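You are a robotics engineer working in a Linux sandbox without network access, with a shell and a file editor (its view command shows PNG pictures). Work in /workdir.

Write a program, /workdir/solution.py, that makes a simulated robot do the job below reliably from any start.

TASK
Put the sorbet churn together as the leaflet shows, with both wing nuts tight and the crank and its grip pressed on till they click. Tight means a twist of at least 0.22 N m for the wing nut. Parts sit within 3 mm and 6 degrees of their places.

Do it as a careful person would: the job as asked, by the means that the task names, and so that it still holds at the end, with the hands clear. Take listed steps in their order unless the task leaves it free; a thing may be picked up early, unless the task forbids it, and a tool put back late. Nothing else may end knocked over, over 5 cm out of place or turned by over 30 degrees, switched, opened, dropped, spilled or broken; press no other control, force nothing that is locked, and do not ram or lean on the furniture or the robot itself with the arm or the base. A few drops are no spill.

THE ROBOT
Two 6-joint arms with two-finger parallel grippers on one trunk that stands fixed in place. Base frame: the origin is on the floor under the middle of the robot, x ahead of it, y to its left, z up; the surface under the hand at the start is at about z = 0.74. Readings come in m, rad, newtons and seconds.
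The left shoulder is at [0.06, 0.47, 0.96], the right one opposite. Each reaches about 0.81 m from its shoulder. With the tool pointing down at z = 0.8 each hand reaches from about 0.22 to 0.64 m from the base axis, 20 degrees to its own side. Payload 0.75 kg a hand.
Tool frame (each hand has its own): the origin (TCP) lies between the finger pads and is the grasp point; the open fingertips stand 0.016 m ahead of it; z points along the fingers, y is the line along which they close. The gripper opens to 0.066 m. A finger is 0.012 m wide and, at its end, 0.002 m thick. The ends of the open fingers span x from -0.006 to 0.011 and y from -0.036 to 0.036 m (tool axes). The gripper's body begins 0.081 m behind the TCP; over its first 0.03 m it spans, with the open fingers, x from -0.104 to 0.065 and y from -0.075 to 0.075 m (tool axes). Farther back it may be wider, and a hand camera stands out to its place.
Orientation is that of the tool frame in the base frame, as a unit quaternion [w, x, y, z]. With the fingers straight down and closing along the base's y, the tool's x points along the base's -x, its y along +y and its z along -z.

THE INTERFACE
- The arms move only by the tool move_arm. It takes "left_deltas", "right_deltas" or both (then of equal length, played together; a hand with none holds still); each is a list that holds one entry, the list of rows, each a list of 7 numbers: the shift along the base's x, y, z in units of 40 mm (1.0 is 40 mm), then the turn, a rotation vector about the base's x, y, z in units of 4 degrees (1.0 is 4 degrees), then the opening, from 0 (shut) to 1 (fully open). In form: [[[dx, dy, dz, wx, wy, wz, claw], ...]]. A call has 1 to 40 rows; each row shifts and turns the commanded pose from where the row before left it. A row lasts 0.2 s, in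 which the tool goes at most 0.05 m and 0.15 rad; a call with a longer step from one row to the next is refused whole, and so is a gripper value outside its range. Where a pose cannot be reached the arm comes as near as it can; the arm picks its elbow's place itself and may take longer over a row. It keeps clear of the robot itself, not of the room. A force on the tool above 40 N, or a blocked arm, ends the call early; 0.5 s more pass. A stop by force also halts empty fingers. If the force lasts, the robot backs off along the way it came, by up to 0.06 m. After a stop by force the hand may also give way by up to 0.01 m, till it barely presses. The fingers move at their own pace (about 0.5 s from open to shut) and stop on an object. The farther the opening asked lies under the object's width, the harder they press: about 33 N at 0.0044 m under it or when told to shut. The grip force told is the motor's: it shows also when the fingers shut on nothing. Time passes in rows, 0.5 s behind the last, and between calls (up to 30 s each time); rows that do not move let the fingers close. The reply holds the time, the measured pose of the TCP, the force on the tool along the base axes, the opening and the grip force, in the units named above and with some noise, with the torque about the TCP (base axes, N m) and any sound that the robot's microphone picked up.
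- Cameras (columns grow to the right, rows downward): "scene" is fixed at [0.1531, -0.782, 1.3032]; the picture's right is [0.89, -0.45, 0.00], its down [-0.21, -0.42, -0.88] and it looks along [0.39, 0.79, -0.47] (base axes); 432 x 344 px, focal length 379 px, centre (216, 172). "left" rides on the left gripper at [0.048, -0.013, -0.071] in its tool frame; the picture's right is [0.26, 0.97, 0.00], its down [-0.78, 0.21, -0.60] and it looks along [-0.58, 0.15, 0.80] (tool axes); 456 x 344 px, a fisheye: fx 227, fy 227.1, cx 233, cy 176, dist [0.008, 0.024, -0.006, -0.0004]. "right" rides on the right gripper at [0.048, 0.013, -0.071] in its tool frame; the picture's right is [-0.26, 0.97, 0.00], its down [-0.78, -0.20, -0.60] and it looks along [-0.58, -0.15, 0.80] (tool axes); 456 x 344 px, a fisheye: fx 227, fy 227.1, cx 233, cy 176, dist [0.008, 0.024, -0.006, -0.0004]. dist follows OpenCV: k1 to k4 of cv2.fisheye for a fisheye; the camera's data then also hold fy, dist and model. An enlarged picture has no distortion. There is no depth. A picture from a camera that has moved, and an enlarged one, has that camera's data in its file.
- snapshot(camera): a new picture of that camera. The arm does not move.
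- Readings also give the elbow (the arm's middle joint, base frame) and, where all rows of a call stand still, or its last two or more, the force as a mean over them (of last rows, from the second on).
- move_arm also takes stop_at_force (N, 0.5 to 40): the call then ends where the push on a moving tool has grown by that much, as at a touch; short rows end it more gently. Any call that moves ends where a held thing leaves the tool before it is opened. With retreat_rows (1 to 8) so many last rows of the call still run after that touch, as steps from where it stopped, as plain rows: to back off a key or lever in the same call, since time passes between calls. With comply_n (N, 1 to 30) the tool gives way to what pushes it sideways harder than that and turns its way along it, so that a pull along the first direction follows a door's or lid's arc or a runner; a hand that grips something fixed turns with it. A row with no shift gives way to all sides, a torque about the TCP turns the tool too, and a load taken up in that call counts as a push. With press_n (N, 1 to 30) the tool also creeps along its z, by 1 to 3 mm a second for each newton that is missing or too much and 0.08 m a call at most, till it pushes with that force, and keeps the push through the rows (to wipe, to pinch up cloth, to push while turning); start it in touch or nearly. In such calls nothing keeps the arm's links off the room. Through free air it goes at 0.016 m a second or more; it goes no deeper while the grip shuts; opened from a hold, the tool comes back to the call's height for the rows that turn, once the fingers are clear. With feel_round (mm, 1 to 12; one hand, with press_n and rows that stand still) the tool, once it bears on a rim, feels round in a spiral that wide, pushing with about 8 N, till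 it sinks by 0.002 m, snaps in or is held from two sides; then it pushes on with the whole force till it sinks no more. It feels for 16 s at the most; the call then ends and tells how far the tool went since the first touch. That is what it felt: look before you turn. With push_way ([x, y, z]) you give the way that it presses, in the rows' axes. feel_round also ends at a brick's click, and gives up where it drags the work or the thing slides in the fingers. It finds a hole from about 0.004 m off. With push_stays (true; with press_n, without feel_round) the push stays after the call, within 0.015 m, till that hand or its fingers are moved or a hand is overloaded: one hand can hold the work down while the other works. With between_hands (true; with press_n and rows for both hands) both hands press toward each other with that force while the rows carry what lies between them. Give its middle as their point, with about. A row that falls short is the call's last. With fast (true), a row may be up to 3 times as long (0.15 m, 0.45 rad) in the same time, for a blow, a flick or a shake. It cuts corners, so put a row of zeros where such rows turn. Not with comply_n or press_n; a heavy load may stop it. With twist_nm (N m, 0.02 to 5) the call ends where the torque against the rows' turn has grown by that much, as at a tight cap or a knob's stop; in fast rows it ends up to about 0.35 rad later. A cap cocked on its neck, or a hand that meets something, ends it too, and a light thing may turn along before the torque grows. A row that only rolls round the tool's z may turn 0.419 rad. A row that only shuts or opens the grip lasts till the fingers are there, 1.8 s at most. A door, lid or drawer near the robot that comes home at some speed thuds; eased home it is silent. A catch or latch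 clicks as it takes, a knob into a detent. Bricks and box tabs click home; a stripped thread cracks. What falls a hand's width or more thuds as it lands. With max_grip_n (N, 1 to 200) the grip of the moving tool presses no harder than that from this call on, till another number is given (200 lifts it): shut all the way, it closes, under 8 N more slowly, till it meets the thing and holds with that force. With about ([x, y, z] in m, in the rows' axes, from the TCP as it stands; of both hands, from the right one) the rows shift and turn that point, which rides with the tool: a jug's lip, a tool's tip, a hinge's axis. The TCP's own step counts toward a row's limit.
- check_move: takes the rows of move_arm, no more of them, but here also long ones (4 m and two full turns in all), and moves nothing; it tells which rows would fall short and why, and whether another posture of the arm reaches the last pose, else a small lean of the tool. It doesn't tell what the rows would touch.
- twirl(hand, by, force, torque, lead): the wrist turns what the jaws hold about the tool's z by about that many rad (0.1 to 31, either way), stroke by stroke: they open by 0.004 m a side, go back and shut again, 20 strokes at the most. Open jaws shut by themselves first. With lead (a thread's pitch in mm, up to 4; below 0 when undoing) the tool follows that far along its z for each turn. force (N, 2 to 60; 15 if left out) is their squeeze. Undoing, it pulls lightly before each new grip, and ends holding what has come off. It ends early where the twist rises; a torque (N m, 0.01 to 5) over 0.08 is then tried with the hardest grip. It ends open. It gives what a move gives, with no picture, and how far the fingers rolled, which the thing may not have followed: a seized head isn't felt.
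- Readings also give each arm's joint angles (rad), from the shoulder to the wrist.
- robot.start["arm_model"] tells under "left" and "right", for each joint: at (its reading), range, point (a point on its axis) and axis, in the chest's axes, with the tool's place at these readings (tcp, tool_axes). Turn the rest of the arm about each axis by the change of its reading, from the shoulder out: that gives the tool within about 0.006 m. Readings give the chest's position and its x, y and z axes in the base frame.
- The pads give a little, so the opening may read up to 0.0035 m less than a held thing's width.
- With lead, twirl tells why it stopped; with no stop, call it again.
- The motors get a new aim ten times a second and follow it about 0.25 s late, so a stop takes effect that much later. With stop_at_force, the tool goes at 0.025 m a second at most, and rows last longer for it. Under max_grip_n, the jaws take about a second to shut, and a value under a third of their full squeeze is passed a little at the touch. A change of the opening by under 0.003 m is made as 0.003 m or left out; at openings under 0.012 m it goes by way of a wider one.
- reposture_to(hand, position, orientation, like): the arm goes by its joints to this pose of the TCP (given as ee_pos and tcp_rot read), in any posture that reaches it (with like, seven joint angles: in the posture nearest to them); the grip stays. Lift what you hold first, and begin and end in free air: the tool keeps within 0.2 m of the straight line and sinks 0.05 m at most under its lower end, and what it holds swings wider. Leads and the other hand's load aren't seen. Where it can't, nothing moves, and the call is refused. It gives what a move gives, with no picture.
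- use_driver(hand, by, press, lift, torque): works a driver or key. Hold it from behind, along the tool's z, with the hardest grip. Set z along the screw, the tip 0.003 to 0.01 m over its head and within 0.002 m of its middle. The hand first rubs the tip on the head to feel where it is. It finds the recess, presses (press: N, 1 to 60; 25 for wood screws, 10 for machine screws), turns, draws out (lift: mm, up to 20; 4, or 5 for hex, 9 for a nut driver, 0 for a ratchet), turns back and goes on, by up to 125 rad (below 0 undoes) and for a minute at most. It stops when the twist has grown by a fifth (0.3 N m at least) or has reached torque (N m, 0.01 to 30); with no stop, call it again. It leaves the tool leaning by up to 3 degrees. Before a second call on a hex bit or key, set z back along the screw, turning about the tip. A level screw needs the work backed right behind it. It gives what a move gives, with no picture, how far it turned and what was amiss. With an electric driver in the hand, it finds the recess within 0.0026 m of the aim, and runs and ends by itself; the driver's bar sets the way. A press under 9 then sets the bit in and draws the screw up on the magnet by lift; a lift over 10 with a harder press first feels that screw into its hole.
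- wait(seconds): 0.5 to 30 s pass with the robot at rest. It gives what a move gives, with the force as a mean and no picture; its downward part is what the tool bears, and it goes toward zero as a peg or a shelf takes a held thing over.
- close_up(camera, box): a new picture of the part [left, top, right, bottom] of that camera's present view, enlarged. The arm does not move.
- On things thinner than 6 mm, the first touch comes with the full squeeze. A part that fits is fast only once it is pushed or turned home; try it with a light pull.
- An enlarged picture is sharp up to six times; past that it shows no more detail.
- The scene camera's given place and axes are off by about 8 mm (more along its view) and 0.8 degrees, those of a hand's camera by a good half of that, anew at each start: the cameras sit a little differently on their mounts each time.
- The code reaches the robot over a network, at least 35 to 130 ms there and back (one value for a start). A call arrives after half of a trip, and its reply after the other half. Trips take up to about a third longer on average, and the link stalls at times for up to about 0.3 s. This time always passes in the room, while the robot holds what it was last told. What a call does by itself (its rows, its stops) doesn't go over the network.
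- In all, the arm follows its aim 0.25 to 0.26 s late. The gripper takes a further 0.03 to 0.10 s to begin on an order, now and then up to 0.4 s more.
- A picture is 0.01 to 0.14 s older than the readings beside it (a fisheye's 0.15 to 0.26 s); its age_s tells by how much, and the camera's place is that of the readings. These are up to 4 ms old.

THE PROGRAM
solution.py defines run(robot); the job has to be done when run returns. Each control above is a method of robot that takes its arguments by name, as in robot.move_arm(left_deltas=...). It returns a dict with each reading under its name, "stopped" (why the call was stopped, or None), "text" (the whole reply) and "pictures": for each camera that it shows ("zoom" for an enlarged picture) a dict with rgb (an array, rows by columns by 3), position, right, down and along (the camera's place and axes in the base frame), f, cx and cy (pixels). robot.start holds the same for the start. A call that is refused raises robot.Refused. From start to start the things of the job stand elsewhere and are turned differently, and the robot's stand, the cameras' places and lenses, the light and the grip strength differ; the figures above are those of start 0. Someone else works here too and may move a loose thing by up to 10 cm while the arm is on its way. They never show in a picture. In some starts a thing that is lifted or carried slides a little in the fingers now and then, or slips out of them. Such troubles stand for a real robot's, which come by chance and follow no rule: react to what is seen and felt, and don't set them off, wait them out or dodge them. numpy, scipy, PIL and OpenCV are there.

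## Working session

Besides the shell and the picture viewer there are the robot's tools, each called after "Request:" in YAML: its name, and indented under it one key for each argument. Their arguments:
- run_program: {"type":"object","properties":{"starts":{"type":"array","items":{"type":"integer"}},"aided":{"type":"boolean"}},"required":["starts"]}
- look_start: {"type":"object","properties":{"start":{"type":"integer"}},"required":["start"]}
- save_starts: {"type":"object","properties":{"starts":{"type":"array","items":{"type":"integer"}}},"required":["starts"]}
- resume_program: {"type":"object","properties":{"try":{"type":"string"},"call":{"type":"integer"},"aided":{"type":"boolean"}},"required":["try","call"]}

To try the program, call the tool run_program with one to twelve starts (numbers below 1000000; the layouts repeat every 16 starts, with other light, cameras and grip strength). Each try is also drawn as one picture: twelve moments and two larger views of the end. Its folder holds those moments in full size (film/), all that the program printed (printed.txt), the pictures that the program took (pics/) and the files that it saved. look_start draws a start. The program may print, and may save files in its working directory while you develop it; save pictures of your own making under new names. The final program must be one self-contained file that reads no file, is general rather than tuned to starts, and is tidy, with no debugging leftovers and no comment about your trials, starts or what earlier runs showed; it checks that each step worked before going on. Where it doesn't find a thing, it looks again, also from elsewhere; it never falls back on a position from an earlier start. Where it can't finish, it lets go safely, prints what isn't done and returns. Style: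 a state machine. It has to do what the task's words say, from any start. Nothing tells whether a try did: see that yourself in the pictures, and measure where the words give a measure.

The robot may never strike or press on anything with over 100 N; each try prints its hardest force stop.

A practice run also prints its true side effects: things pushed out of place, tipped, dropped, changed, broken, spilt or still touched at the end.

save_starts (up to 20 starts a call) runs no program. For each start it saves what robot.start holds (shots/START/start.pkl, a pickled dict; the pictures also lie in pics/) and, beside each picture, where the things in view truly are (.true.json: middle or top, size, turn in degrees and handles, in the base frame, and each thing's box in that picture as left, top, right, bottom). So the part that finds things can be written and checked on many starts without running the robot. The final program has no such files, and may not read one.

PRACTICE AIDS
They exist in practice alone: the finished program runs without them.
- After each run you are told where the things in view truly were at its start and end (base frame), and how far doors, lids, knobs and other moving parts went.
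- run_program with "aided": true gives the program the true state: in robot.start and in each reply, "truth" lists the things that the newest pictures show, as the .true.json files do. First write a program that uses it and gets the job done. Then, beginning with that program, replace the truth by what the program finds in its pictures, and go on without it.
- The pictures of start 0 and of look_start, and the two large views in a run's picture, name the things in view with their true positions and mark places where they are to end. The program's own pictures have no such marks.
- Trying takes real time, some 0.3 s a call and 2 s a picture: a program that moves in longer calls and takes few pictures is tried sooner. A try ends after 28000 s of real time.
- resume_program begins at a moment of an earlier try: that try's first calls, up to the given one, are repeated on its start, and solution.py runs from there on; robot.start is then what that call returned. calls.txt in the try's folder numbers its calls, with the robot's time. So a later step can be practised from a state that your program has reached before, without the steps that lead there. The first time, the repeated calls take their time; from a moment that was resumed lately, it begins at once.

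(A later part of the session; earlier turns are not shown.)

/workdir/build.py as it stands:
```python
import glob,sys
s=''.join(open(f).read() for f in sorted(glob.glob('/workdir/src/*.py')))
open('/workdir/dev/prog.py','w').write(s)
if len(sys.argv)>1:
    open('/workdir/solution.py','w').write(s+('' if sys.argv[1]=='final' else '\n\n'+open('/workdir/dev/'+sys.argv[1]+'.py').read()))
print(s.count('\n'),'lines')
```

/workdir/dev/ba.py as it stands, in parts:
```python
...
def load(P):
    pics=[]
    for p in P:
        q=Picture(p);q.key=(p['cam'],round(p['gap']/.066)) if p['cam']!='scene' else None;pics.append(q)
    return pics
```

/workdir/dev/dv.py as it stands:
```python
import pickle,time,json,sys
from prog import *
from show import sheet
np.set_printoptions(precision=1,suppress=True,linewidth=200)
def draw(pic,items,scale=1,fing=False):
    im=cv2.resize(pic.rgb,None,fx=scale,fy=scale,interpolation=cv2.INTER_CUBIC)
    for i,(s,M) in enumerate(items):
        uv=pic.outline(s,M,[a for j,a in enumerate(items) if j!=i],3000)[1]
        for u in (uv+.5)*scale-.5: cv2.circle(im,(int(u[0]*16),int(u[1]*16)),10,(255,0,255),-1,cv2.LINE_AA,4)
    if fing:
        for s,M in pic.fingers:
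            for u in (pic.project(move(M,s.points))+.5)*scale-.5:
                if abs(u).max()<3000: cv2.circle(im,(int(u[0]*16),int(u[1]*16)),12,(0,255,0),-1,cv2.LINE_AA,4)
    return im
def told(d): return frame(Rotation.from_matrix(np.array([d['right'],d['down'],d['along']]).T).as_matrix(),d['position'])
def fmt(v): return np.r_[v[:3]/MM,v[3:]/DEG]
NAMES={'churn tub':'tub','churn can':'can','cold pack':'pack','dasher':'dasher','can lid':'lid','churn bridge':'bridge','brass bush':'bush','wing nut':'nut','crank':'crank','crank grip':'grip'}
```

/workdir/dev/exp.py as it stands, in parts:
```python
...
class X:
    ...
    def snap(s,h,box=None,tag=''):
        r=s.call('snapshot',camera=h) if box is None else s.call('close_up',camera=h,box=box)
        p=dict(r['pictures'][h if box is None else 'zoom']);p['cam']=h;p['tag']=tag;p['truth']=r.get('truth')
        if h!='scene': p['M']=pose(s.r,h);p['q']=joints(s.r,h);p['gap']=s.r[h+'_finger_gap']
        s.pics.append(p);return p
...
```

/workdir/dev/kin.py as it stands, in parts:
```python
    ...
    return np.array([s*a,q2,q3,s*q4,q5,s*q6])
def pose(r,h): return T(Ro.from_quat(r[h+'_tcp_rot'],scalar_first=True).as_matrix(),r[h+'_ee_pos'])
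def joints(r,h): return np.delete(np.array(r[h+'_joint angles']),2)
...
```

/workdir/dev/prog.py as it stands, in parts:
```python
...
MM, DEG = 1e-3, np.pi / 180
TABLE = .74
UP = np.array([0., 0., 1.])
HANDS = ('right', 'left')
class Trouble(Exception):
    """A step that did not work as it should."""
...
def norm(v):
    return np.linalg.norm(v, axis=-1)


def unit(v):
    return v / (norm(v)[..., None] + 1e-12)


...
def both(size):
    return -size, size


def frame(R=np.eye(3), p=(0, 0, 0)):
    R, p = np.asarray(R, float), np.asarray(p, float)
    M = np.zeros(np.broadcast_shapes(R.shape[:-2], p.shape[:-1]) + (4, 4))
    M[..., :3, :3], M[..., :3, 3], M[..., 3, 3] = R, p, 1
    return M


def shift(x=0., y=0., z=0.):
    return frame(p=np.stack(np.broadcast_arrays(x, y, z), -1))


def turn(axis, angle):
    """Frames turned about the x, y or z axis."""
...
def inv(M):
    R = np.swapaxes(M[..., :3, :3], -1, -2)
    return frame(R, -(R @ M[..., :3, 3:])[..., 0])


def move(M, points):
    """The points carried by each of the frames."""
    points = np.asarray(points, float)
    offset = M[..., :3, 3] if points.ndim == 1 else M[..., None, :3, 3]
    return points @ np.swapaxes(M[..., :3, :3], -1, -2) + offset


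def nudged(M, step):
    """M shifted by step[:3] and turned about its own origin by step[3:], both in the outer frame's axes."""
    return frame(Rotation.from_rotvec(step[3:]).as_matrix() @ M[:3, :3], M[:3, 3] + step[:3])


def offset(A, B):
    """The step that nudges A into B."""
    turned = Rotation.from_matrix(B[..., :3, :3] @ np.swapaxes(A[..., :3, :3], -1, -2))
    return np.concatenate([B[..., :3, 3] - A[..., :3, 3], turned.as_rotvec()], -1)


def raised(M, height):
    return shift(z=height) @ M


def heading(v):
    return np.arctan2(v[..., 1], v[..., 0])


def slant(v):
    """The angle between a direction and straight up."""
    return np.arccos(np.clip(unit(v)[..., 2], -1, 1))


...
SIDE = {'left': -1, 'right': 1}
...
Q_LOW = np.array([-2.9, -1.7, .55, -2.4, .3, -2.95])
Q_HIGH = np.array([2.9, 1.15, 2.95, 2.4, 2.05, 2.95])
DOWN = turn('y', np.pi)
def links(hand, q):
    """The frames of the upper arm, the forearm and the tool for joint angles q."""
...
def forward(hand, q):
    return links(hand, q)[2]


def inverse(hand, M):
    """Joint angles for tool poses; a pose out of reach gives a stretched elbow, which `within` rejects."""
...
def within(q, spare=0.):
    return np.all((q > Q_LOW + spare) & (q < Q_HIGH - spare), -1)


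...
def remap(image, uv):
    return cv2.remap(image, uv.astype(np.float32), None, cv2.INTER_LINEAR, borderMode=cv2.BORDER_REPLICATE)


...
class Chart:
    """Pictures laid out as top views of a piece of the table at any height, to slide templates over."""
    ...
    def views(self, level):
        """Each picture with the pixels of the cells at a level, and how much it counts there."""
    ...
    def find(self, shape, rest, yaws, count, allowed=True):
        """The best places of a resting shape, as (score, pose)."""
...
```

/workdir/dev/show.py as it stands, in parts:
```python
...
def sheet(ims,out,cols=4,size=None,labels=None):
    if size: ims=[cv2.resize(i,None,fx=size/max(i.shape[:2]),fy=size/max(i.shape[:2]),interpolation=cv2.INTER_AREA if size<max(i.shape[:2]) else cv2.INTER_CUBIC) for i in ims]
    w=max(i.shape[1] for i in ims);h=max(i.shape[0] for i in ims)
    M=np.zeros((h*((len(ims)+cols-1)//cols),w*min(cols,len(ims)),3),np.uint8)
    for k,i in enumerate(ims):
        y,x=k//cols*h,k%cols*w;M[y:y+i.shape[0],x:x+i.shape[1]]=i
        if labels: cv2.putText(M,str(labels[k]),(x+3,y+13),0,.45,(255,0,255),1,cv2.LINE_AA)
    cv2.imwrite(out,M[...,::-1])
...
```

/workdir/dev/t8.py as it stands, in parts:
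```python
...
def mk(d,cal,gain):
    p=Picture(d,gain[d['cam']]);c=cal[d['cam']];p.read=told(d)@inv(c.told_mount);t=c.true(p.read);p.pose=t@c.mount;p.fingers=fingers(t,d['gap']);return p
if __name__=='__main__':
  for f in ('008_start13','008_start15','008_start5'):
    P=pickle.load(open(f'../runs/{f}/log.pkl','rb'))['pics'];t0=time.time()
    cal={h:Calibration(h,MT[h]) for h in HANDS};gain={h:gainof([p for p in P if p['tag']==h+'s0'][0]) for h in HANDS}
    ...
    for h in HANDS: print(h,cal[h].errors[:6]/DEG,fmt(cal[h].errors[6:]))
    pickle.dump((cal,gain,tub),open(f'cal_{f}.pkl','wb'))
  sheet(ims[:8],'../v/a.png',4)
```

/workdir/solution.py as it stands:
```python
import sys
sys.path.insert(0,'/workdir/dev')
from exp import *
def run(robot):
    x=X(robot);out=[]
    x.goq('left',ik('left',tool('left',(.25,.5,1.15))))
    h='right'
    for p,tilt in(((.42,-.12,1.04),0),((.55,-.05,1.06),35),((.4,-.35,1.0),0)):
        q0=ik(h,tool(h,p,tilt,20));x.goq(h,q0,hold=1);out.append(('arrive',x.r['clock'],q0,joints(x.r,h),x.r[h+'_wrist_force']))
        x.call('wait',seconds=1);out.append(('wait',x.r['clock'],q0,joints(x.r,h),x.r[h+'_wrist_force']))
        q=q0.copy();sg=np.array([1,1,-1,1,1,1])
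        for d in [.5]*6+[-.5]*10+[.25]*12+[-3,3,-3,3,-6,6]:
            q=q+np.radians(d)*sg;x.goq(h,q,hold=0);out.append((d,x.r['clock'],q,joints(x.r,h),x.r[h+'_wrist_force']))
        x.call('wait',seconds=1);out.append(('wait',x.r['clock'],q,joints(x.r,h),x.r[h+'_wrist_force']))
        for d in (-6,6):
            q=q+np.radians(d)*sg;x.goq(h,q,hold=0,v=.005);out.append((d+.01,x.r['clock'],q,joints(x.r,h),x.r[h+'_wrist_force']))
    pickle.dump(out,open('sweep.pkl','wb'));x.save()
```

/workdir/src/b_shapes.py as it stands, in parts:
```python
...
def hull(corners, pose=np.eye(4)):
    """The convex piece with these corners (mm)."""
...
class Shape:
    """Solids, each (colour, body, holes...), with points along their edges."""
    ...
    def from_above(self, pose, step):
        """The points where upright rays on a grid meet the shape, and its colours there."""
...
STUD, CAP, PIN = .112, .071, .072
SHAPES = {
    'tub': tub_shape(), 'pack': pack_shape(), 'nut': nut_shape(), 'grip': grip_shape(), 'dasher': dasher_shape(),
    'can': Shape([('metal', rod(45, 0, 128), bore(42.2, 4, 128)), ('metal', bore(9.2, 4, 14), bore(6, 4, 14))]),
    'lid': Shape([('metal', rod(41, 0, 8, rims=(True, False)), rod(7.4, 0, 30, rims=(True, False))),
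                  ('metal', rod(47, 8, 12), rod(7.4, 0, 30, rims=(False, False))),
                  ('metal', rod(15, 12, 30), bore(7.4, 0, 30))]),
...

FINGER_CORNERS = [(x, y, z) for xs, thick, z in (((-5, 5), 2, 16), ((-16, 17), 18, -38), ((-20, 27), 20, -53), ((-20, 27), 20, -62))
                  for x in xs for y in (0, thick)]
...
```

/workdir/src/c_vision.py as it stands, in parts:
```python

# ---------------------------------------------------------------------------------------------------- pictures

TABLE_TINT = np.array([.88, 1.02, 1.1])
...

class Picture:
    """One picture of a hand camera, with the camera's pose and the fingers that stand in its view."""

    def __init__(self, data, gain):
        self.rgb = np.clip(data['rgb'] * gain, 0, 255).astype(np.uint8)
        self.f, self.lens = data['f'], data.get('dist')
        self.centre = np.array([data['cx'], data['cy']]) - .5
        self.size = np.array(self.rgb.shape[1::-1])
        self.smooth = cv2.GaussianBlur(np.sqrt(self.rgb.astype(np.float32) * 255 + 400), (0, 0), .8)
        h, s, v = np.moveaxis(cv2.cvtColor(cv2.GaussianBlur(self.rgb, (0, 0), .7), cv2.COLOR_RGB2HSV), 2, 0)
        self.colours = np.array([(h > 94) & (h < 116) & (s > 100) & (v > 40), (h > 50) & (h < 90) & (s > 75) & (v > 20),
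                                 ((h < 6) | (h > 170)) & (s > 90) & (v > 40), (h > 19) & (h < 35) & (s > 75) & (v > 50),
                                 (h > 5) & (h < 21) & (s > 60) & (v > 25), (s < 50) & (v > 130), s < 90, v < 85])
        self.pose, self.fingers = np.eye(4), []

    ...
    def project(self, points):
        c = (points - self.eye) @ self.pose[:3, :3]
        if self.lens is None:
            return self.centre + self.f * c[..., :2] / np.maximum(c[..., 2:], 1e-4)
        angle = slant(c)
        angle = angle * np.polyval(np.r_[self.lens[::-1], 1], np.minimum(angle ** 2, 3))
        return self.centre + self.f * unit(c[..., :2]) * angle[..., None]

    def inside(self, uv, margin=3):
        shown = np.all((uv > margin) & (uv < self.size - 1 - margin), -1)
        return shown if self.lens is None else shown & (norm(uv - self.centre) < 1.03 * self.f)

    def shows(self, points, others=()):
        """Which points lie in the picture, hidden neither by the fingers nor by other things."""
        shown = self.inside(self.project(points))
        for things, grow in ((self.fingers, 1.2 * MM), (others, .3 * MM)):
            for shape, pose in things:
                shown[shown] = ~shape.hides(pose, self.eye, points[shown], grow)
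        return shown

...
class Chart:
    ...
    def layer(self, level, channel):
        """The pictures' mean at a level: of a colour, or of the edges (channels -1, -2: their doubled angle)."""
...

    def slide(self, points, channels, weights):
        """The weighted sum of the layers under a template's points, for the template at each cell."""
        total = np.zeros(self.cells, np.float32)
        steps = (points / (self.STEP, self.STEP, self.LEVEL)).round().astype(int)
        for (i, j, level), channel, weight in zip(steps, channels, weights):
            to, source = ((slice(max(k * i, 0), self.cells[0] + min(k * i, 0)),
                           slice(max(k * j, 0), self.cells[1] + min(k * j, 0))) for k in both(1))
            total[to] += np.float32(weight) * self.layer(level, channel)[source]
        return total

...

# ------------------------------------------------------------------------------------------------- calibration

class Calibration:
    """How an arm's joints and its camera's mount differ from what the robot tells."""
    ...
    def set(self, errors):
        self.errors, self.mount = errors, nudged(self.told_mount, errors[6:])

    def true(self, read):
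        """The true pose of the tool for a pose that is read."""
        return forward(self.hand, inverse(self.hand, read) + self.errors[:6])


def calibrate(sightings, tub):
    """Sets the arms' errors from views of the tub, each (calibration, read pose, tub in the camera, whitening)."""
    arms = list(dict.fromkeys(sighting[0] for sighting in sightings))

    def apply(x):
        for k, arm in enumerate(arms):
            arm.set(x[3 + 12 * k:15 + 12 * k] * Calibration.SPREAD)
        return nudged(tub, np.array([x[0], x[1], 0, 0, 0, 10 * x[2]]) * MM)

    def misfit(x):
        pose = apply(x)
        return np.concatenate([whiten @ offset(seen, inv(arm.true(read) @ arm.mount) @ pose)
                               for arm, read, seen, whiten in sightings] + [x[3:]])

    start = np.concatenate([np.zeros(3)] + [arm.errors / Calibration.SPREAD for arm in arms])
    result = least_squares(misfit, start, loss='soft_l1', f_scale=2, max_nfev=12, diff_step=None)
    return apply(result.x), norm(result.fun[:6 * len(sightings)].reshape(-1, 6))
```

View /workdir/v/a.png

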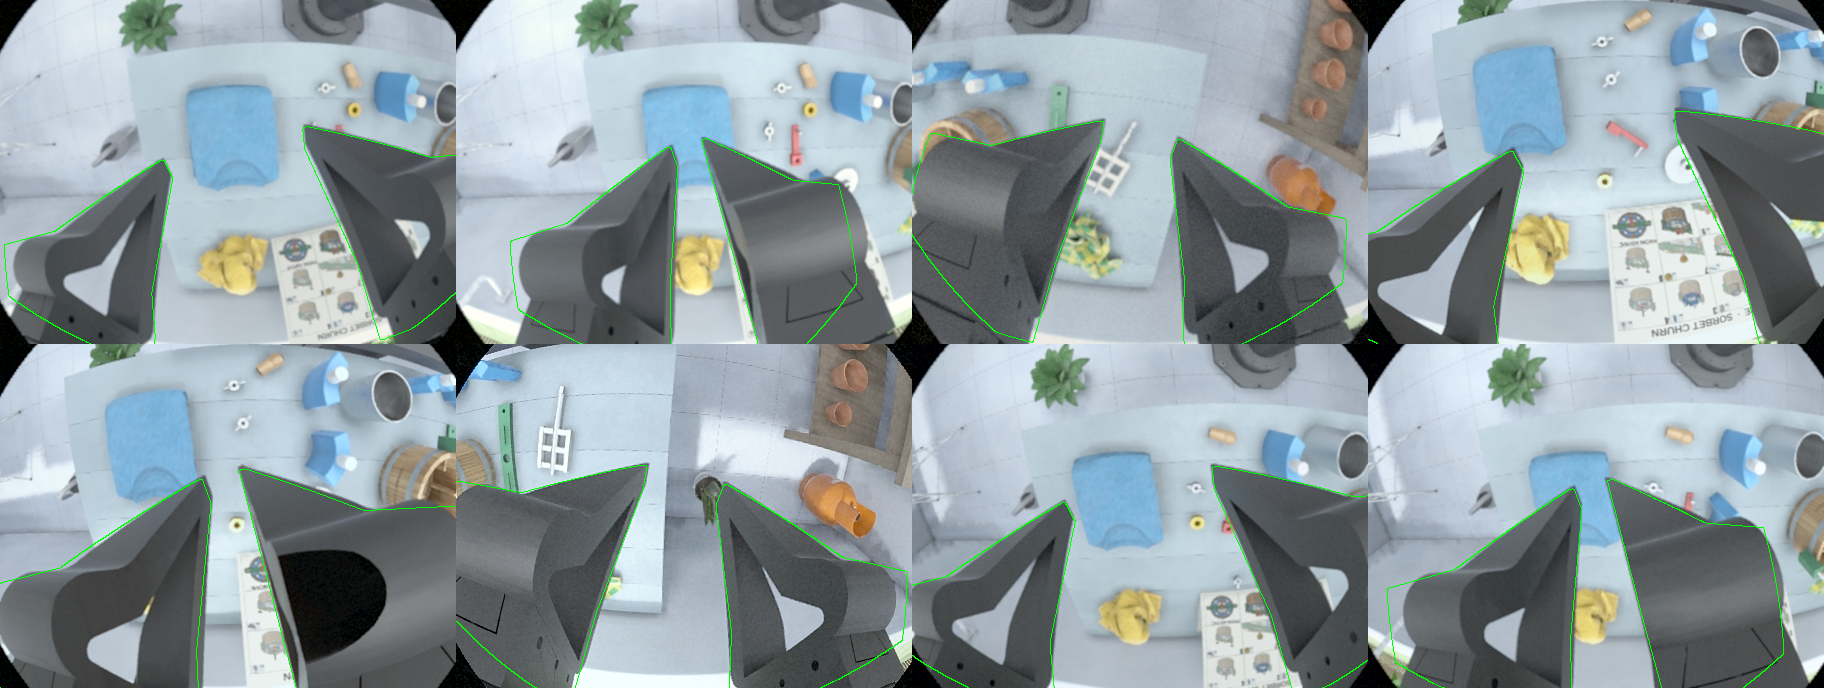

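```bash
cd /workdir; python3 - <<'E'
s=open('src/b_shapes.py').read()
s=s[:s.index("FINGER_CORNERS")]
s+='''
def finger_shape():
    tip, neck, base, root = ([(x, y, z) for x in xs for y in ys] for xs, ys, z in (
        ((-5.2, 6), (1, 3.2), 17), ((-20, 21), (6.5, 22), -38), ((-28, 33), (8, 25), -53), ((-24, 26), (8, 25), -80)))
    return Shape([('dark', hull(tip + neck)), ('dark', hull(neck + base + root))], 7 * MM)


FINGER, OPEN = finger_shape(), .066


def fingers(tool, gap):
    """The two fingers of a tool as (shape, pose)."""
    return [(FINGER, tool @ np.diag([1., k, 1, 1]) @ shift(y=gap / 2)) for k in both(1)]


# ------------------------------------------------------------------------------------------------------- parts

def lying(shape, down):
    """The pose of a shape that rests, over the origin, on the face of its hull that is nearest to facing down."""
    normals = ConvexHull(shape.points).equations[:, :3]
    normal = normals[(normals @ unit(np.array(down, float))).argmax()]
    pose = frame(Rotation.align_vectors([-UP], [normal])[0].as_matrix())
    points = move(pose, shape.points)
    return shift(*-(points.min(0) + points.max(0))[:2] / 2, -points[:, 2].min()) @ pose


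def pinches(point, width, azimuths, leans, reach=6):
    """Grasps as (tool in the part's frame, width) that close level on a point (mm), from above or leaning.

    The point lies `reach` mm ahead of the TCP. At azimuth 0 the fingers close along the part's y.
    """
    return [(frame(p=np.array(point) * MM) @ turn('z', a * DEG) @ turn('y', -lean * DEG) @ DOWN @ shift(z=-reach * MM),
             width * MM) for a in azimuths for lean in leans]


class Kind:
    """What parts of one sort share: shape, turns about z that leave it alike, ways to rest and grasps."""

    def __init__(self, name, symmetry, usual, other, grasps):
        self.name, self.shape = name, SHAPES[name]
        self.alike = turn('z', np.arange(symmetry) * 2 * np.pi / symmetry)
        self.rests = [lying(self.shape, down) for down in usual + other]
        self.usual = self.rests[:len(usual)]
        self.grasps, self.widths = (np.array(column) for column in zip(*grasps))

    def yaws(self, rest):
        """The turns on the table under which a resting part looks different."""
        period = 360 / len(self.alike) if abs(rest[2, 2]) > .99 else 360
        return np.arange(0, period, min(15, .3 / self.shape.radius) if period > 15 else 15) * DEG


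FOOT, HEAD, LEANS = (0, 0, -1), (0, 0, 1), range(-35, 51, 5)
KINDS = {kind.name: kind for kind in (
    Kind('tub', 2, [FOOT], [], pinches((0, 91.5, 130), 11, (0, 180), LEANS, 8)),
    Kind('can', 24, [FOOT], [(1, 0, 0), HEAD], pinches((0, 43.6, 116), 3, (0, 180), LEANS)),
    Kind('pack', 1, [FOOT], [(1, 0, 0), (-1, 0, 0)], pinches((0, 0, 131), 21, range(0, 360, 15), range(-30, 51, 10))),
    Kind('dasher', 2, [(0, 1, 0)], [], pinches((0, 0, 160), 13, (90,), range(-60, 61, 5), 11)),
    Kind('lid', 24, [FOOT], [HEAD], pinches((0, 0, 22), 30, (0,), LEANS, 9)),
    Kind('bridge', 2, [FOOT], [HEAD, (0, 1, 0)],
         [g for x in (0, -25, -50) for g in pinches((x, 0, 7), 36, (0,), LEANS, 12)]),
    Kind('bush', 24, [FOOT], [HEAD, (1, 0, -.5)], pinches((0, 0, 17), 32, (0,), LEANS, 12)),
    Kind('nut', 2, [FOOT], [(.4, 1, -.1), HEAD], pinches((0, 0, 10), 20, (0,), LEANS, 10)),
    Kind('crank', 1, [FOOT, (0, 1, 0), (0, -1, 0)], [HEAD], pinches((0, 0, 10), 26, (0, 180), LEANS, 10)
         + pinches((PIN / MM, 0, 27), 8, (90, 270), range(-55, 56, 5), 12)),
    Kind('grip', 8, [(1, 0, -.05)], [FOOT], pinches((0, 0, 24), 22.5, (0,), range(-90, 91, 5), 9)))}
'''
open('src/b_shapes.py','w').write(s)
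E
python3 build.py; cat > dev/t11.py <<'E'
from t8 import *
ims=[]
for f in ('008_start13','008_start15','008_start5'):
    P=pickle.load(open(f'../runs/{f}/log.pkl','rb'))['pics'];cal,gain,tub=pickle.load(open(f'cal_{f}.pkl','rb'))
    pics=[mk(d,cal,gain) for d in P if 'dist' in d and d['tag'][-1].isdigit() and 'hand' not in d['tag'] and 'f0' not in d['tag'] and 'f1' not in d['tag']][::2]
    tr={}
    for d in P:
        for t in d['truth'] or []:
            if t['name'] in NAMES: tr[tuple(t['centre'])]=NAMES[t['name']]
    t0=time.time();ch=Chart(pics,(.15,-.7),(.9,.6));print(f,len(pics))
    for n,K in KINDS.items():
        t0=time.time();C=sorted([c for r in K.usual for c in ch.find(K.shape,r,K.yaws(r),{'pack':6,'nut':7}.get(n,2))],key=lambda c:-c[0]);o=[]
        for sc,M in C[:7]:
            c=move(M,K.shape.middle);e=min([norm(c[:2]-p[:2]) for p,k in tr.items() if k==n]+[9])
            o.append('%.2f%s'%(sc,'*%d'%(e*1e3) if e<.02 else ''))
        print('  ',n,o,'%.1fs'%(time.time()-t0))
    tot=0;W=0
    for p,uv,w in ch.views(0): tot=tot+remap(p.rgb.astype(np.float32),uv)*w[...,None];W=W+w[...,None]
    ims.append((tot/(W+1e-6)).astype(np.uint8)[::-1,::-1].copy())
sheet(ims,'../v/a.png',3)
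E
cd dev; python3 t11.py
```

```text
640 lines
008_start13 11
   tub ['0.56*3', '0.26'] 9.3s
   can ['0.65*1', '0.22'] 0.4s
   pack ['0.65*0', '0.57*2', '0.55*2', '0.37*2', '0.27', '0.27'] 5.1s
   dasher ['0.63*3', '0.54'] 6.2s
   lid ['0.50*2', '0.25'] 0.3s
   bridge ['0.45*2', '0.30'] 5.6s
   bush ['0.50*2', '0.33'] 0.5s
   nut ['0.45*1', '0.31*0', '0.26', '0.26', '0.26', '0.25', '0.24'] 0.6s
   crank ['0.40*1', '0.31*17', '0.29*9', '0.19*9', '0.19*17', '0.18'] 13.5s
   grip ['0.45*1', '0.26'] 2.4s
008_start15 11
   tub ['0.57*4', '0.26'] 6.2s
   can ['0.72*7', '0.20'] 0.4s
   pack ['0.69*10', '0.66*6', '0.59*6', '0.54*9', '0.28', '0.27'] 6.4s
   dasher ['0.67*4', '0.59'] 7.2s
   lid ['0.56*8', '0.24'] 0.3s
   bridge ['0.52*5', '0.39'] 3.8s
   bush ['0.35', '0.33'] 0.4s
   nut ['0.44*10', '0.43*9', '0.31', '0.30', '0.29', '0.28', '0.27'] 0.5s
   crank ['0.39*7', '0.33', '0.31*19', '0.25', '0.22*7', '0.17'] 11.3s
   grip ['0.46*8', '0.30'] 2.0s
008_start5 11
   tub ['0.59*5', '0.25'] 8.4s
   can ['0.60*4', '0.21'] 0.6s
   pack ['0.64*5', '0.63*4', '0.59*4', '0.51*2', '0.28', '0.26'] 7.5s
   dasher ['0.71*4', '0.61'] 9.2s
   lid ['0.53*4', '0.21'] 0.4s
   bridge ['0.52*6', '0.31'] 5.4s
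   bush ['0.47*4', '0.34'] 0.5s
   nut ['0.30*4', '0.25', '0.24', '0.23', '0.23', '0.22', '0.22'] 0.7s
   crank ['0.16*1', '0.15*13', '0.14*14', '0.11*14', '0.09*15', '0.08'] 13.3s
   grip ['0.29', '0.28*4'] 3.5s
```

View /workdir/v/a.png

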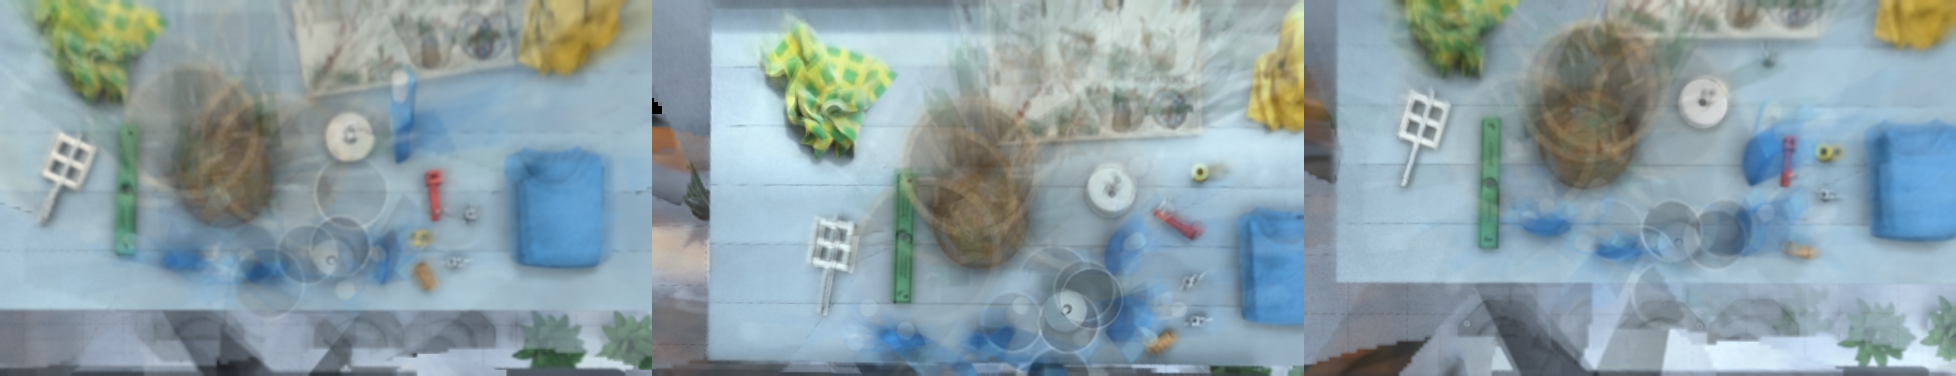

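```bash
cd /workdir; python3 - <<'E'
s=open('src/c_vision.py').read()
a=s.index("    def slide(self");b=s.index("# ------------------------------------------------------------------------------------------------- calibration")
s=s[:a]+'''    def match(self, cells, yaw, edges, normals, tops, colours):
        """How well a template, turned by yaw, fits at each of the cells (flat indices)."""
        def under(points):
            steps = (move(turn('z', yaw), points) / (self.STEP, self.STEP, self.LEVEL)).round().astype(int)
            return [(level, cells + (i * self.cells[1] + j)) for i, j, level in steps]

        score = sum(np.float32(w) * self.layer(level, channel).take(at, mode='clip')
                    for (level, at), a in zip(under(edges), 2 * (normals + yaw))
                    for channel, w in ((-1, np.cos(a)), (-2, np.sin(a)))) / len(edges)
        if len(tops):
            shares = (self.layer(level, c).take(at, mode='clip') for (level, at), c in zip(under(tops), colours))
            score = (score + .2) * (.2 + .8 * sum(shares) / len(tops))
        return score

    def places(self):
        return self.low + self.STEP * np.moveaxis(np.indices(self.cells), 0, -1)

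    def find(self, shape, rest, yaws, count, allowed=True):
        """The best places of a resting shape, as (score, pose)."""
        template = self.template(shape, rest)
        sparse = [column[::1 + len(column) // n] for column, n in zip(template, (14, 14, 8, 8))]
        lattice = np.flatnonzero((np.indices(self.cells) % 2 == 0).all(0) & allowed)
        around = (np.arange(-1, 2)[:, None] * self.cells[1] + np.arange(-1, 2)).ravel()
        best, turned, found = np.full(self.cells, -9, np.float32), np.zeros(self.cells, np.float32), []
        for yaw in yaws if len(lattice) else ():
            likely = lattice[np.argsort(-self.match(lattice, yaw, *sparse))[:600]]
            cells = np.unique(likely[:, None] + around).clip(0, best.size - 1)
            score = self.match(cells, yaw, *template)
            better = score > best.flat[cells]
            best.flat[cells[better]], turned.flat[cells[better]] = score[better], yaw
        while len(found) < count and best.max() > 0:
            cell = np.unravel_index(best.argmax(), best.shape)
            found.append((best[cell], shift(*self.low + self.STEP * np.array(cell), TABLE) @ turn('z', turned[cell]) @ rest))
            cv2.circle(best, (int(cell[1]), int(cell[0])), int(min(.6 * shape.radius, .025) / self.STEP), -9, -1)
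        return found

    def bare(self):
        """The cells where the pictures show the table itself."""
        votes = np.zeros(self.cells, np.float32)
        for picture, uv, weight in self.views(0):
            colour = cv2.blur(remap(picture.rgb, uv), (3, 3)).astype(np.float32)
            bright = colour.mean(2) + 1
            tint = colour / bright[..., None] - TABLE_TINT
            like = (norm(tint) < .11) & (tint[..., 1] - tint[..., 0] > -.065) & (bright > 60)
            votes += weight * np.where(like, 1, -.25)
        return cv2.medianBlur(np.uint8(votes > .05), 7) > 0


'''+s[b:]
a=s.index("def calibrate(")
s=s[:a]+'''def calibrate(sightings, tub):
    """Sets the arms' errors from each one's views of the tub: (read pose, tub in the camera's frame, whitening)."""
    stacked = {arm: [np.array(column) for column in zip(*views)] for arm, views in sightings.items() if views}

    def apply(x):
        for k, arm in enumerate(stacked):
            arm.set(x[3 + 12 * k:15 + 12 * k] * Calibration.SPREAD)
        return nudged(tub, np.array([x[0], x[1], 0, 0, 0, 10 * x[2]]) * MM)

    def misfit(x):
        pose = apply(x)
        return np.concatenate([(whiten @ offset(seen, inv(arm.true(read) @ arm.mount) @ pose)[..., None]).ravel()
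                               for arm, (read, seen, whiten) in stacked.items()] + [x[3:]])

    start = np.concatenate([np.zeros(3)] + [arm.errors / Calibration.SPREAD for arm in stacked])
    return apply(least_squares(misfit, start, loss='soft_l1', f_scale=2, max_nfev=12).x)
'''
s=s.replace("(h > 19) & (h < 35) & (s > 75) & (v > 50)","(h > 19) & (h < 40) & (s > 40) & (v > 50)")
s=s.replace('''class Picture:
''','''def camera_pose(data):
    return frame(Rotation.from_matrix(np.transpose([data['right'], data['down'], data['along']])).as_matrix(), data['position'])


def white_balance(data):
    """The gains that give the table, which fills most of the view ahead, its usual tint."""
    picture = Picture(data, 1)
    picture.pose = camera_pose(data)
    uv = picture.project(np.array(list(itertools.product(np.arange(.36, .7, .01), np.arange(-.42, .42, .01), [TABLE]))))
    colours = remap(picture.rgb, uv[picture.inside(uv)][None])[0].astype(float)
    colours = colours[(colours.max(1) > 70) & (colours.max(1) < 250)]
    tints, tint = colours / colours.mean(1, keepdims=True), TABLE_TINT
    for spread in (.3, .1, .1, .1):
        tint = np.median(np.r_[[tint], tints[norm(tints - tint) < spread]], 0)
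    return TABLE_TINT / tint


class Picture:
''')
open('src/c_vision.py','w').write(s)
E
cat > src/d_arm.py <<'E'


# -------------------------------------------------------------------------------------------------------- arms

class Arm:
    """One arm with its gripper and camera. Its poses are true ones: the calibration is applied to all readings."""

    def __init__(self, robot, hand):
        self.robot, self.hand, self.claw, self.at_rest = robot, hand, 1., False
        self.note(robot.start)
        self.aim, self.load = self.read, None
        picture = robot.start['pictures'][hand]
        self.calibration = Calibration(hand, inv(self.read) @ camera_pose(picture))
        self.gain = white_balance(picture)

    def note(self, reply):
        self.read = frame(Rotation.from_quat(np.roll(reply[self.hand + '_tcp_rot'], -1)).as_matrix(),
                          reply[self.hand + '_ee_pos'])
        self.gap = reply[self.hand + '_finger_gap']
        return reply

    @property
    def q(self):
        return inverse(self.hand, self.read) + self.calibration.errors[:6]

    @property
    def tool(self):
        return self.calibration.true(self.read)

    def reading(self, q):
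        """What the tool's pose reads at true joint angles."""
        return forward(self.hand, q - self.calibration.errors[:6])

    def play(self, aims, **options):
        """Commands one aim after the other, a row each; returns the last reply."""
        steps = offset(np.concatenate([[self.aim], aims[:-1]]), aims) / ([.04] * 3 + [4 * DEG] * 3)
        rows = np.c_[steps, np.full(len(steps), self.claw)].round(5).tolist()
        self.aim, self.at_rest = aims[-1], False
        for k in range(0, len(rows), 40):
            try:
                reply = self.note(self.robot.move_arm(**{self.hand + '_deltas': [rows[k:k + 40]]}, **options))
            except self.robot.Refused as refusal:
                self.aim = self.read
                raise Trouble(f'a move was refused: {refusal}')
            if reply['stopped']:
                self.aim = self.read
                if not options:
                    raise Trouble(f'the {self.hand} arm stopped: {reply["stopped"]}')
                break
        return reply

    def follow(self, path, speed, lag=None, **options):
        """Runs smoothly along joint angles that lie close together, at up to `speed` m a second.

        The aim starts as far from the path as it is now, and ends `lag` from it (by default just as far).
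        """
        poses = self.reading(path)
        steps = offset(poses[:-1], poses[1:])
        length = np.r_[0, np.cumsum(np.maximum(norm(steps[:, :3]), .3 * norm(steps[:, 3:])) + 1e-9)]
        rows = int(length[-1] / (.2 * speed)) + 1
        pace = np.minimum(1, np.minimum(np.arange(1, rows + 3), np.arange(rows + 2, 0, -1)) / 3) if rows > 2 else np.ones(rows)
        done = np.cumsum(pace) / pace.sum()
        poses = self.reading(np.transpose([np.interp(done * length[-1], length, column) for column in path.T]))
        now = offset(self.reading(path[0]), self.aim)
        lags = now + np.outer(done, (now if lag is None else lag) - now)
        return self.play(np.array([nudged(pose, step) for pose, step in zip(poses, lags)]), **options)

    def line(self, pose, speed=.08, **options):
        """Shifts the aim by the straight way from where the tool is to pose."""
        start = self.tool
        way = offset(start, pose)
        path = inverse(self.hand, np.array([nudged(start, k * way) for k in np.linspace(0, 1, 12)]))
        if not within(path[-1], -.12):
            raise Trouble(f'the {self.hand} arm does not reach')
        return self.follow(path, speed, **options)

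    def miss(self, pose, point=(0, 0, 0)):
        """The step from the tool's pose to `pose`, told at a point of the tool."""
        return offset(self.tool @ shift(*point), pose @ shift(*point))

    def glide(self, pose, heights, point=(0, 0, 0), close=.5 * MM, tries=4):
        """Comes down onto a pose by way of some heights over it, so that the joints' friction does not turn round."""
        for height in heights:
            self.line(raised(pose, height))
        for _ in range(tries):
            miss = self.miss(pose, point)
            if norm(miss[:2]) < close and abs(miss[2]) < 2 * close and norm(miss[3:]) < 12 * close:
                break
            self.line(pose)

    def grip(self, gap):
        self.claw = min(gap / OPEN, 1.)
        self.play(np.array([self.aim]))

    def look(self, points=None):
        """A picture of the whole view, or enlarged round the points."""
        if not self.at_rest:
            self.note(self.robot.wait(seconds=.5))
            self.at_rest = True
        if points is None:
            return self.posed(self.robot.snapshot(camera=self.hand)['pictures'][self.hand])
        view = self.posed(self.robot.start['pictures'][self.hand] if self.lens is None else self.lens)
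        uv = view.project(points)
        uv = uv[view.shows(points)]
        if not len(uv) or np.ptp(uv, axis=0).max() > 210:
            return self.look()
        half = max(38, np.ptp(uv, axis=0).max() * .55 + 8)
        middle = np.clip((uv.min(0) + uv.max(0)) / 2, half, view.size - half)
        corners = [int(v) for v in np.r_[middle - half, middle + half]]
        return self.posed(self.robot.close_up(camera=self.hand, box=corners)['pictures']['zoom'])

    def posed(self, data):
        return self.repose(Picture(data, self.gain), self.read, self.gap)

    def repose(self, picture, read, gap):
        tool = self.calibration.true(read)
        picture.pose, picture.fingers, picture.taken = tool @ self.calibration.mount, fingers(tool, gap), (read, gap)
        return picture
E
python3 - <<'E'
s=open('/workdir/src/d_arm.py').read()
s=s.replace("self.robot.start['pictures'][self.hand] if self.lens is None else self.lens","self.first_picture")
s=s.replace("""        picture = robot.start['pictures'][hand]
        self.calibration = Calibration(hand, inv(self.read) @ camera_pose(picture))
        self.gain = white_balance(picture)""","""        self.first_picture = robot.start['pictures'][hand]
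        self.calibration = Calibration(hand, inv(self.read) @ camera_pose(self.first_picture))
        self.gain = white_balance(self.first_picture)""")
open('/workdir/src/d_arm.py','w').write(s)
E
cat > src/e_plan.py <<'E'


# ---------------------------------------------------------------------------------------------------- planning

def lattice(xs, ys, zs, step):
    """Points on the faces of a box (mm)."""
    axes = [np.linspace(a, b, int((b - a) / step) + 2) for a, b in (xs, ys, zs)]
    points = np.array(list(itertools.product(*axes)))
    return points[((points == points.min(0)) | (points == points.max(0))).any(1)] * MM


def thinned(points, step):
    return points[np.unique(np.floor(points / step), axis=0, return_index=True)[1]]


def spread_out(points, count, first=0):
    """The numbers of some points that lie far from each other."""
    chosen = [first]
    while len(chosen) < min(count, len(points)):
        chosen.append(int(norm(points[:, None] - points[chosen]).min(1).argmax()))
    return chosen


FINGER_POINTS = np.r_[thinned(FINGER.points, .012), [(x * MM, y * MM, .016) for x in both(5.5) for y in (1, 3)]]
BODY_POINTS = np.concatenate([lattice(both(22), both(75), (-105, -78), 22), lattice((38, 65), both(24), (-90, -64), 25),
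                              lattice((-104, -40), both(28), (-150, -84), 30), lattice(both(40), both(36), (-235, -120), 38)])
FOREARM_POINTS = lattice(both(30), both(30), (60, 280), 60)


def hand_points(gap):
    side = FINGER_POINTS + (0, gap / 2, 0)
    return np.concatenate([side, side * (1, -1, 1), BODY_POINTS])


class Part:
    """A part and where it is: loose on the table, or fitted in the churn."""

    def __init__(self, name, pose=None):
        self.name, self.kind, self.shape = name, KINDS[name], SHAPES[name]
        self.fitted, self.failed = False, []
        self.put(pose)

    def put(self, pose):
        self.pose = pose
        if pose is not None:
            self.skin = np.r_[self.shape.from_above(pose, 3 * MM)[0], move(pose, self.shape.points)]

    @property
    def middle(self):
        return move(self.pose, self.shape.middle)


class Room:
    """The heights of what stands on the table, and balls round the other arm: what a hand has to keep clear of."""
    STEP, LOW, CELLS = 4 * MM, np.array([-.2, -1.]), (320, 500)
    MARGINS = ((1, 2 * MM), (2, 8 * MM), (4, 22 * MM))
    PLACES = LOW + STEP * (np.moveaxis(np.indices(CELLS), 0, -1) + .5)

    def __init__(self, ground, skins=(), arms=()):
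        self.heights, self.arms = ground.copy(), arms
        for skin in skins:
            np.maximum.at(self.heights.reshape(-1), self.cell(skin), skin[:, 2])
        self.grown = np.array([cv2.dilate(self.heights, cv2.getStructuringElement(cv2.MORPH_ELLIPSE, (2 * n + 1,) * 2))
                               + over for n, over in self.MARGINS]).reshape(len(self.MARGINS), -1)

    @classmethod
    def cell(cls, points):
        i, j = (np.clip(((points[..., k] - cls.LOW[k]) / cls.STEP).astype(int), 0, cls.CELLS[k] - 1) for k in range(2))
        return i * cls.CELLS[1] + j

    def over(self, points, margin):
        return points[..., 2] - self.grown[margin, self.cell(points)]

    def clear(self, hand, q, points, margin):
        """Whether the arm, with points that ride on its tool, is clear at each of the joint angles."""
        upper, fore, tool = links(hand, q)
        margin = np.broadcast_to(margin, len(q))[:, None]
        clear = np.ones(len(q), bool)
        for some in (points[::7], points):
            for k in np.array_split(np.flatnonzero(clear), len(q) // 1000 + 1):
                clear[k] = self.over(move(tool[k], some), margin[k]).min(1) > -2 * MM
        k = np.flatnonzero(clear)
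        arm, own = move(fore[k], FOREARM_POINTS), move(tool[k], points[::5])
        clear[k] = self.over(arm, 2).min(1) > 0
        for height in (.1, .17, .24):
            clear[k] &= norm(own - move(upper[k], (0, 0, height))[:, None]).min(1) > .065
        for other in self.arms:
            for centre, radius in self.balls(other) if other.hand != hand else ():
                clear[k] &= norm(np.concatenate([own, arm[:, ::3]], 1) - centre).min(1) > radius + .025
        return clear

    @staticmethod
    def balls(arm):
        _, fore, tool = links(arm.hand, arm.q)
        return [(move(link, np.array(point) * MM), radius * MM) for link, point, radius in (
            (tool, (0, 0, -25), 55), (tool, (0, 0, -95), 85), (tool, (-70, 0, -115), 55), (tool, (0, 0, -190), 65),
            (fore, (0, 0, 220), 55), (fore, (0, 0, 140), 55), (fore, (0, 0, 60), 55), (fore, (0, 0, 0), 65))]

    def cost(self, hand, tools, gap, rise):
        """How awkward each tool pose is, from `rise` over it straight down to it; infinite where it cannot be done."""
        q, high = inverse(hand, tools), inverse(hand, raised(tools, rise))
        k = np.flatnonzero(within(q, .03) & within(high, .03) & (abs(q - high).max(1) < 1.2))
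        k = k[self.clear(hand, q[k], hand_points(gap), 0)]
        cost = np.full(len(q), np.inf)
        q, elbow = q[k], np.minimum(q[k, 2], high[k, 2])
        cost[k] = ((slant(-tools[k, :3, 2]) / .6) ** 2 + 3 * np.maximum(1 - elbow, 0) + 3 * np.maximum(.6 - q[:, 4], 0)
                   + .1 * q[:, 3] ** 2 + .03 * q[:, 5] ** 2 + 2. * ~self.clear(hand, q, hand_points(gap + 8 * MM), 0))
        return cost

    def route(self, hand, start, goal, points, rng):
        """Joint angles from start to goal that keep clear, by way of raised postures if need be."""
        ends = forward(hand, np.array([start, goal]))

        def leg(a, b):
            return np.linspace(a, b, int(abs(b - a).max() / .025) + 2)

        def free(a, b):
            q = leg(a, b)
            corners = move(forward(hand, q), points[::40])
            away = np.min([norm(corners - move(end, points[::40])).max(1) for end in ends], 0)
            q, away = q[away > .012], away[away > .012]
            return not len(q) or self.clear(hand, q, points, np.digitize(away, (.035, .08))).all()

        def vias(q):
            lifts = np.outer(np.arange(0, 1, .12), (0, -1, .2, 0, .6, 0))
            ups = inverse(hand, raised(forward(hand, q), np.arange(.04, .25, .04)))
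            loose = np.abs(rng.normal(0, .6, (25, 1))) * lifts[5] + rng.normal(0, .2, (25, 6))
            tried = np.clip(np.r_[q + lifts, ups[within(ups)], q + loose], np.minimum(Q_LOW, q), np.maximum(Q_HIGH, q))
            return [via for via in tried if free(q, via)]

        if free(start, goal):
            return leg(start, goal)
        ways = sorted(((start, a, b, goal) for a, b in itertools.product(vias(start), vias(goal))),
                      key=lambda way: norm(np.diff(way, axis=0) * (1, 1, .8, .4, .5, .2)).sum())
        for way in ways[:400]:
            if free(way[1], way[2]):
                return np.concatenate([leg(a, b) for a, b in zip(way, way[1:])])
        raise Trouble(f'the {hand} arm has no clear way')

    def vantages(self, arm, target, distance, direction, cone, rng, count=4000):
        """Joint angles from which the camera sees the target over its fingers, and how far each strays from the wish."""
        towards = unit(direction + cone * rng.normal(0, .6, (count, 3)))
        length = distance * np.exp(rng.normal(0, .15, count))
        sight = turn('x', .07 * SIDE[arm.hand]) @ turn('y', -.3)
        tools = (frame(p=target + towards * length[:, None]) @ turn('z', heading(towards)) @ turn('y', slant(towards)) @ DOWN
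                 @ turn('z', rng.uniform(-np.pi, np.pi, count)) @ inv(sight) @ shift(*-arm.calibration.mount[:3, 3]))
        q = inverse(arm.hand, tools)
        ray = target + towards[:, None] * np.arange(.03, distance * .7, .008)[:, None]
        k = np.flatnonzero(within(q, .1) & (abs(q[:, 3]) < 1.5))
        k = k[self.clear(arm.hand, q[k], hand_points(OPEN), 2)]
        if not len(k):
            raise Trouble(f'the {arm.hand} camera has no place to look from')
        blocked = (ray[k, :, 2] < self.heights.flat[self.cell(ray[k])]).any(1)
        return q[k], (norm(towards[k] - unit(direction)) / cone) ** 2 + (np.log(length[k] / distance) / .25) ** 2 + 6 * blocked


HOVER, OPENING, REGRASP = .055, 16 * MM, 2.5


def grasp_costs(room, kind, poses, rise, wanted=True):
    """For each pose of a part, each hand and each grasp: the least cost over the part's like turns, and that turn."""
    costs = np.full((len(poses), len(HANDS), len(kind.grasps), len(kind.alike)), np.inf)
    wanted = np.broadcast_to(wanted, costs.shape[1:3])
    for (h, hand), width in itertools.product(enumerate(HANDS), np.unique(kind.widths)):
        grasps = np.flatnonzero(wanted[h] & (kind.widths == width))
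        for k in np.array_split(np.arange(len(poses)), len(poses) * len(grasps) * len(kind.alike) // 20000 + 1):
            tools = poses[k, None, None] @ kind.alike @ kind.grasps[grasps, None]
            level = (abs(tools[..., 2, 1]) < .25) & (tools[..., 2, 2] < -.3)
            cost = np.full(level.shape, np.inf)
            cost[level] = room.cost(hand, tools[level], width + OPENING, rise)
            costs[k[:, None], h, grasps] = cost
    return costs.min(-1), costs.argmin(-1)


def cheapest_move(part, room, goals, goal_room, rise, stops, must_stop=False):
    """The first of the moves that bring a part to one of its goals, by way of stops on the table if need be.

    Returns the cost of them all, the hand, the grasp in the part's frame, its width, the part's pose after that
    move and whether this is a goal.
    """
    kind = part.kind
    take, take_turn = (a[0] for a in grasp_costs(room, kind, part.pose[None], HOVER))
    for hand, tool in part.failed:
        near = norm(offset(tool, part.pose @ kind.alike[take_turn] @ kind.grasps) * (30, 30, 30, 2, 2, 2)) < 1
        take[HANDS.index(hand)] += 2 * near[HANDS.index(hand)]
    ends, turns = grasp_costs(goal_room, kind, goals, rise)
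    direct, poses, first = ends.min(0), goals, ends + (np.inf if must_stop else 0)
    if (take + first).min() > 1.5 * REGRASP and len(places := stops()):
        via, via_turns = grasp_costs(room, kind, places, HOVER, np.isfinite(take) | np.isfinite(direct))
        onward = direct
        for _ in range(2):
            stopping = via + REGRASP + (via + onward).min((1, 2), keepdims=True)
            onward = np.minimum(direct, stopping.min(0))
        poses, first, turns = np.r_[goals, places], np.r_[first, stopping], np.r_[turns, via_turns]
    total = take + first
    p, h, g = np.unravel_index(total.argmin(), total.shape)
    start_turn = kind.alike[take_turn[h, g]]
    return (total.min(), HANDS[h], start_turn @ kind.grasps[g], kind.widths[g],
            poses[p] @ kind.alike[turns[p, h, g]] @ inv(start_turn), p < len(goals))
E
python3 build.py
```

```text
991 lines
```

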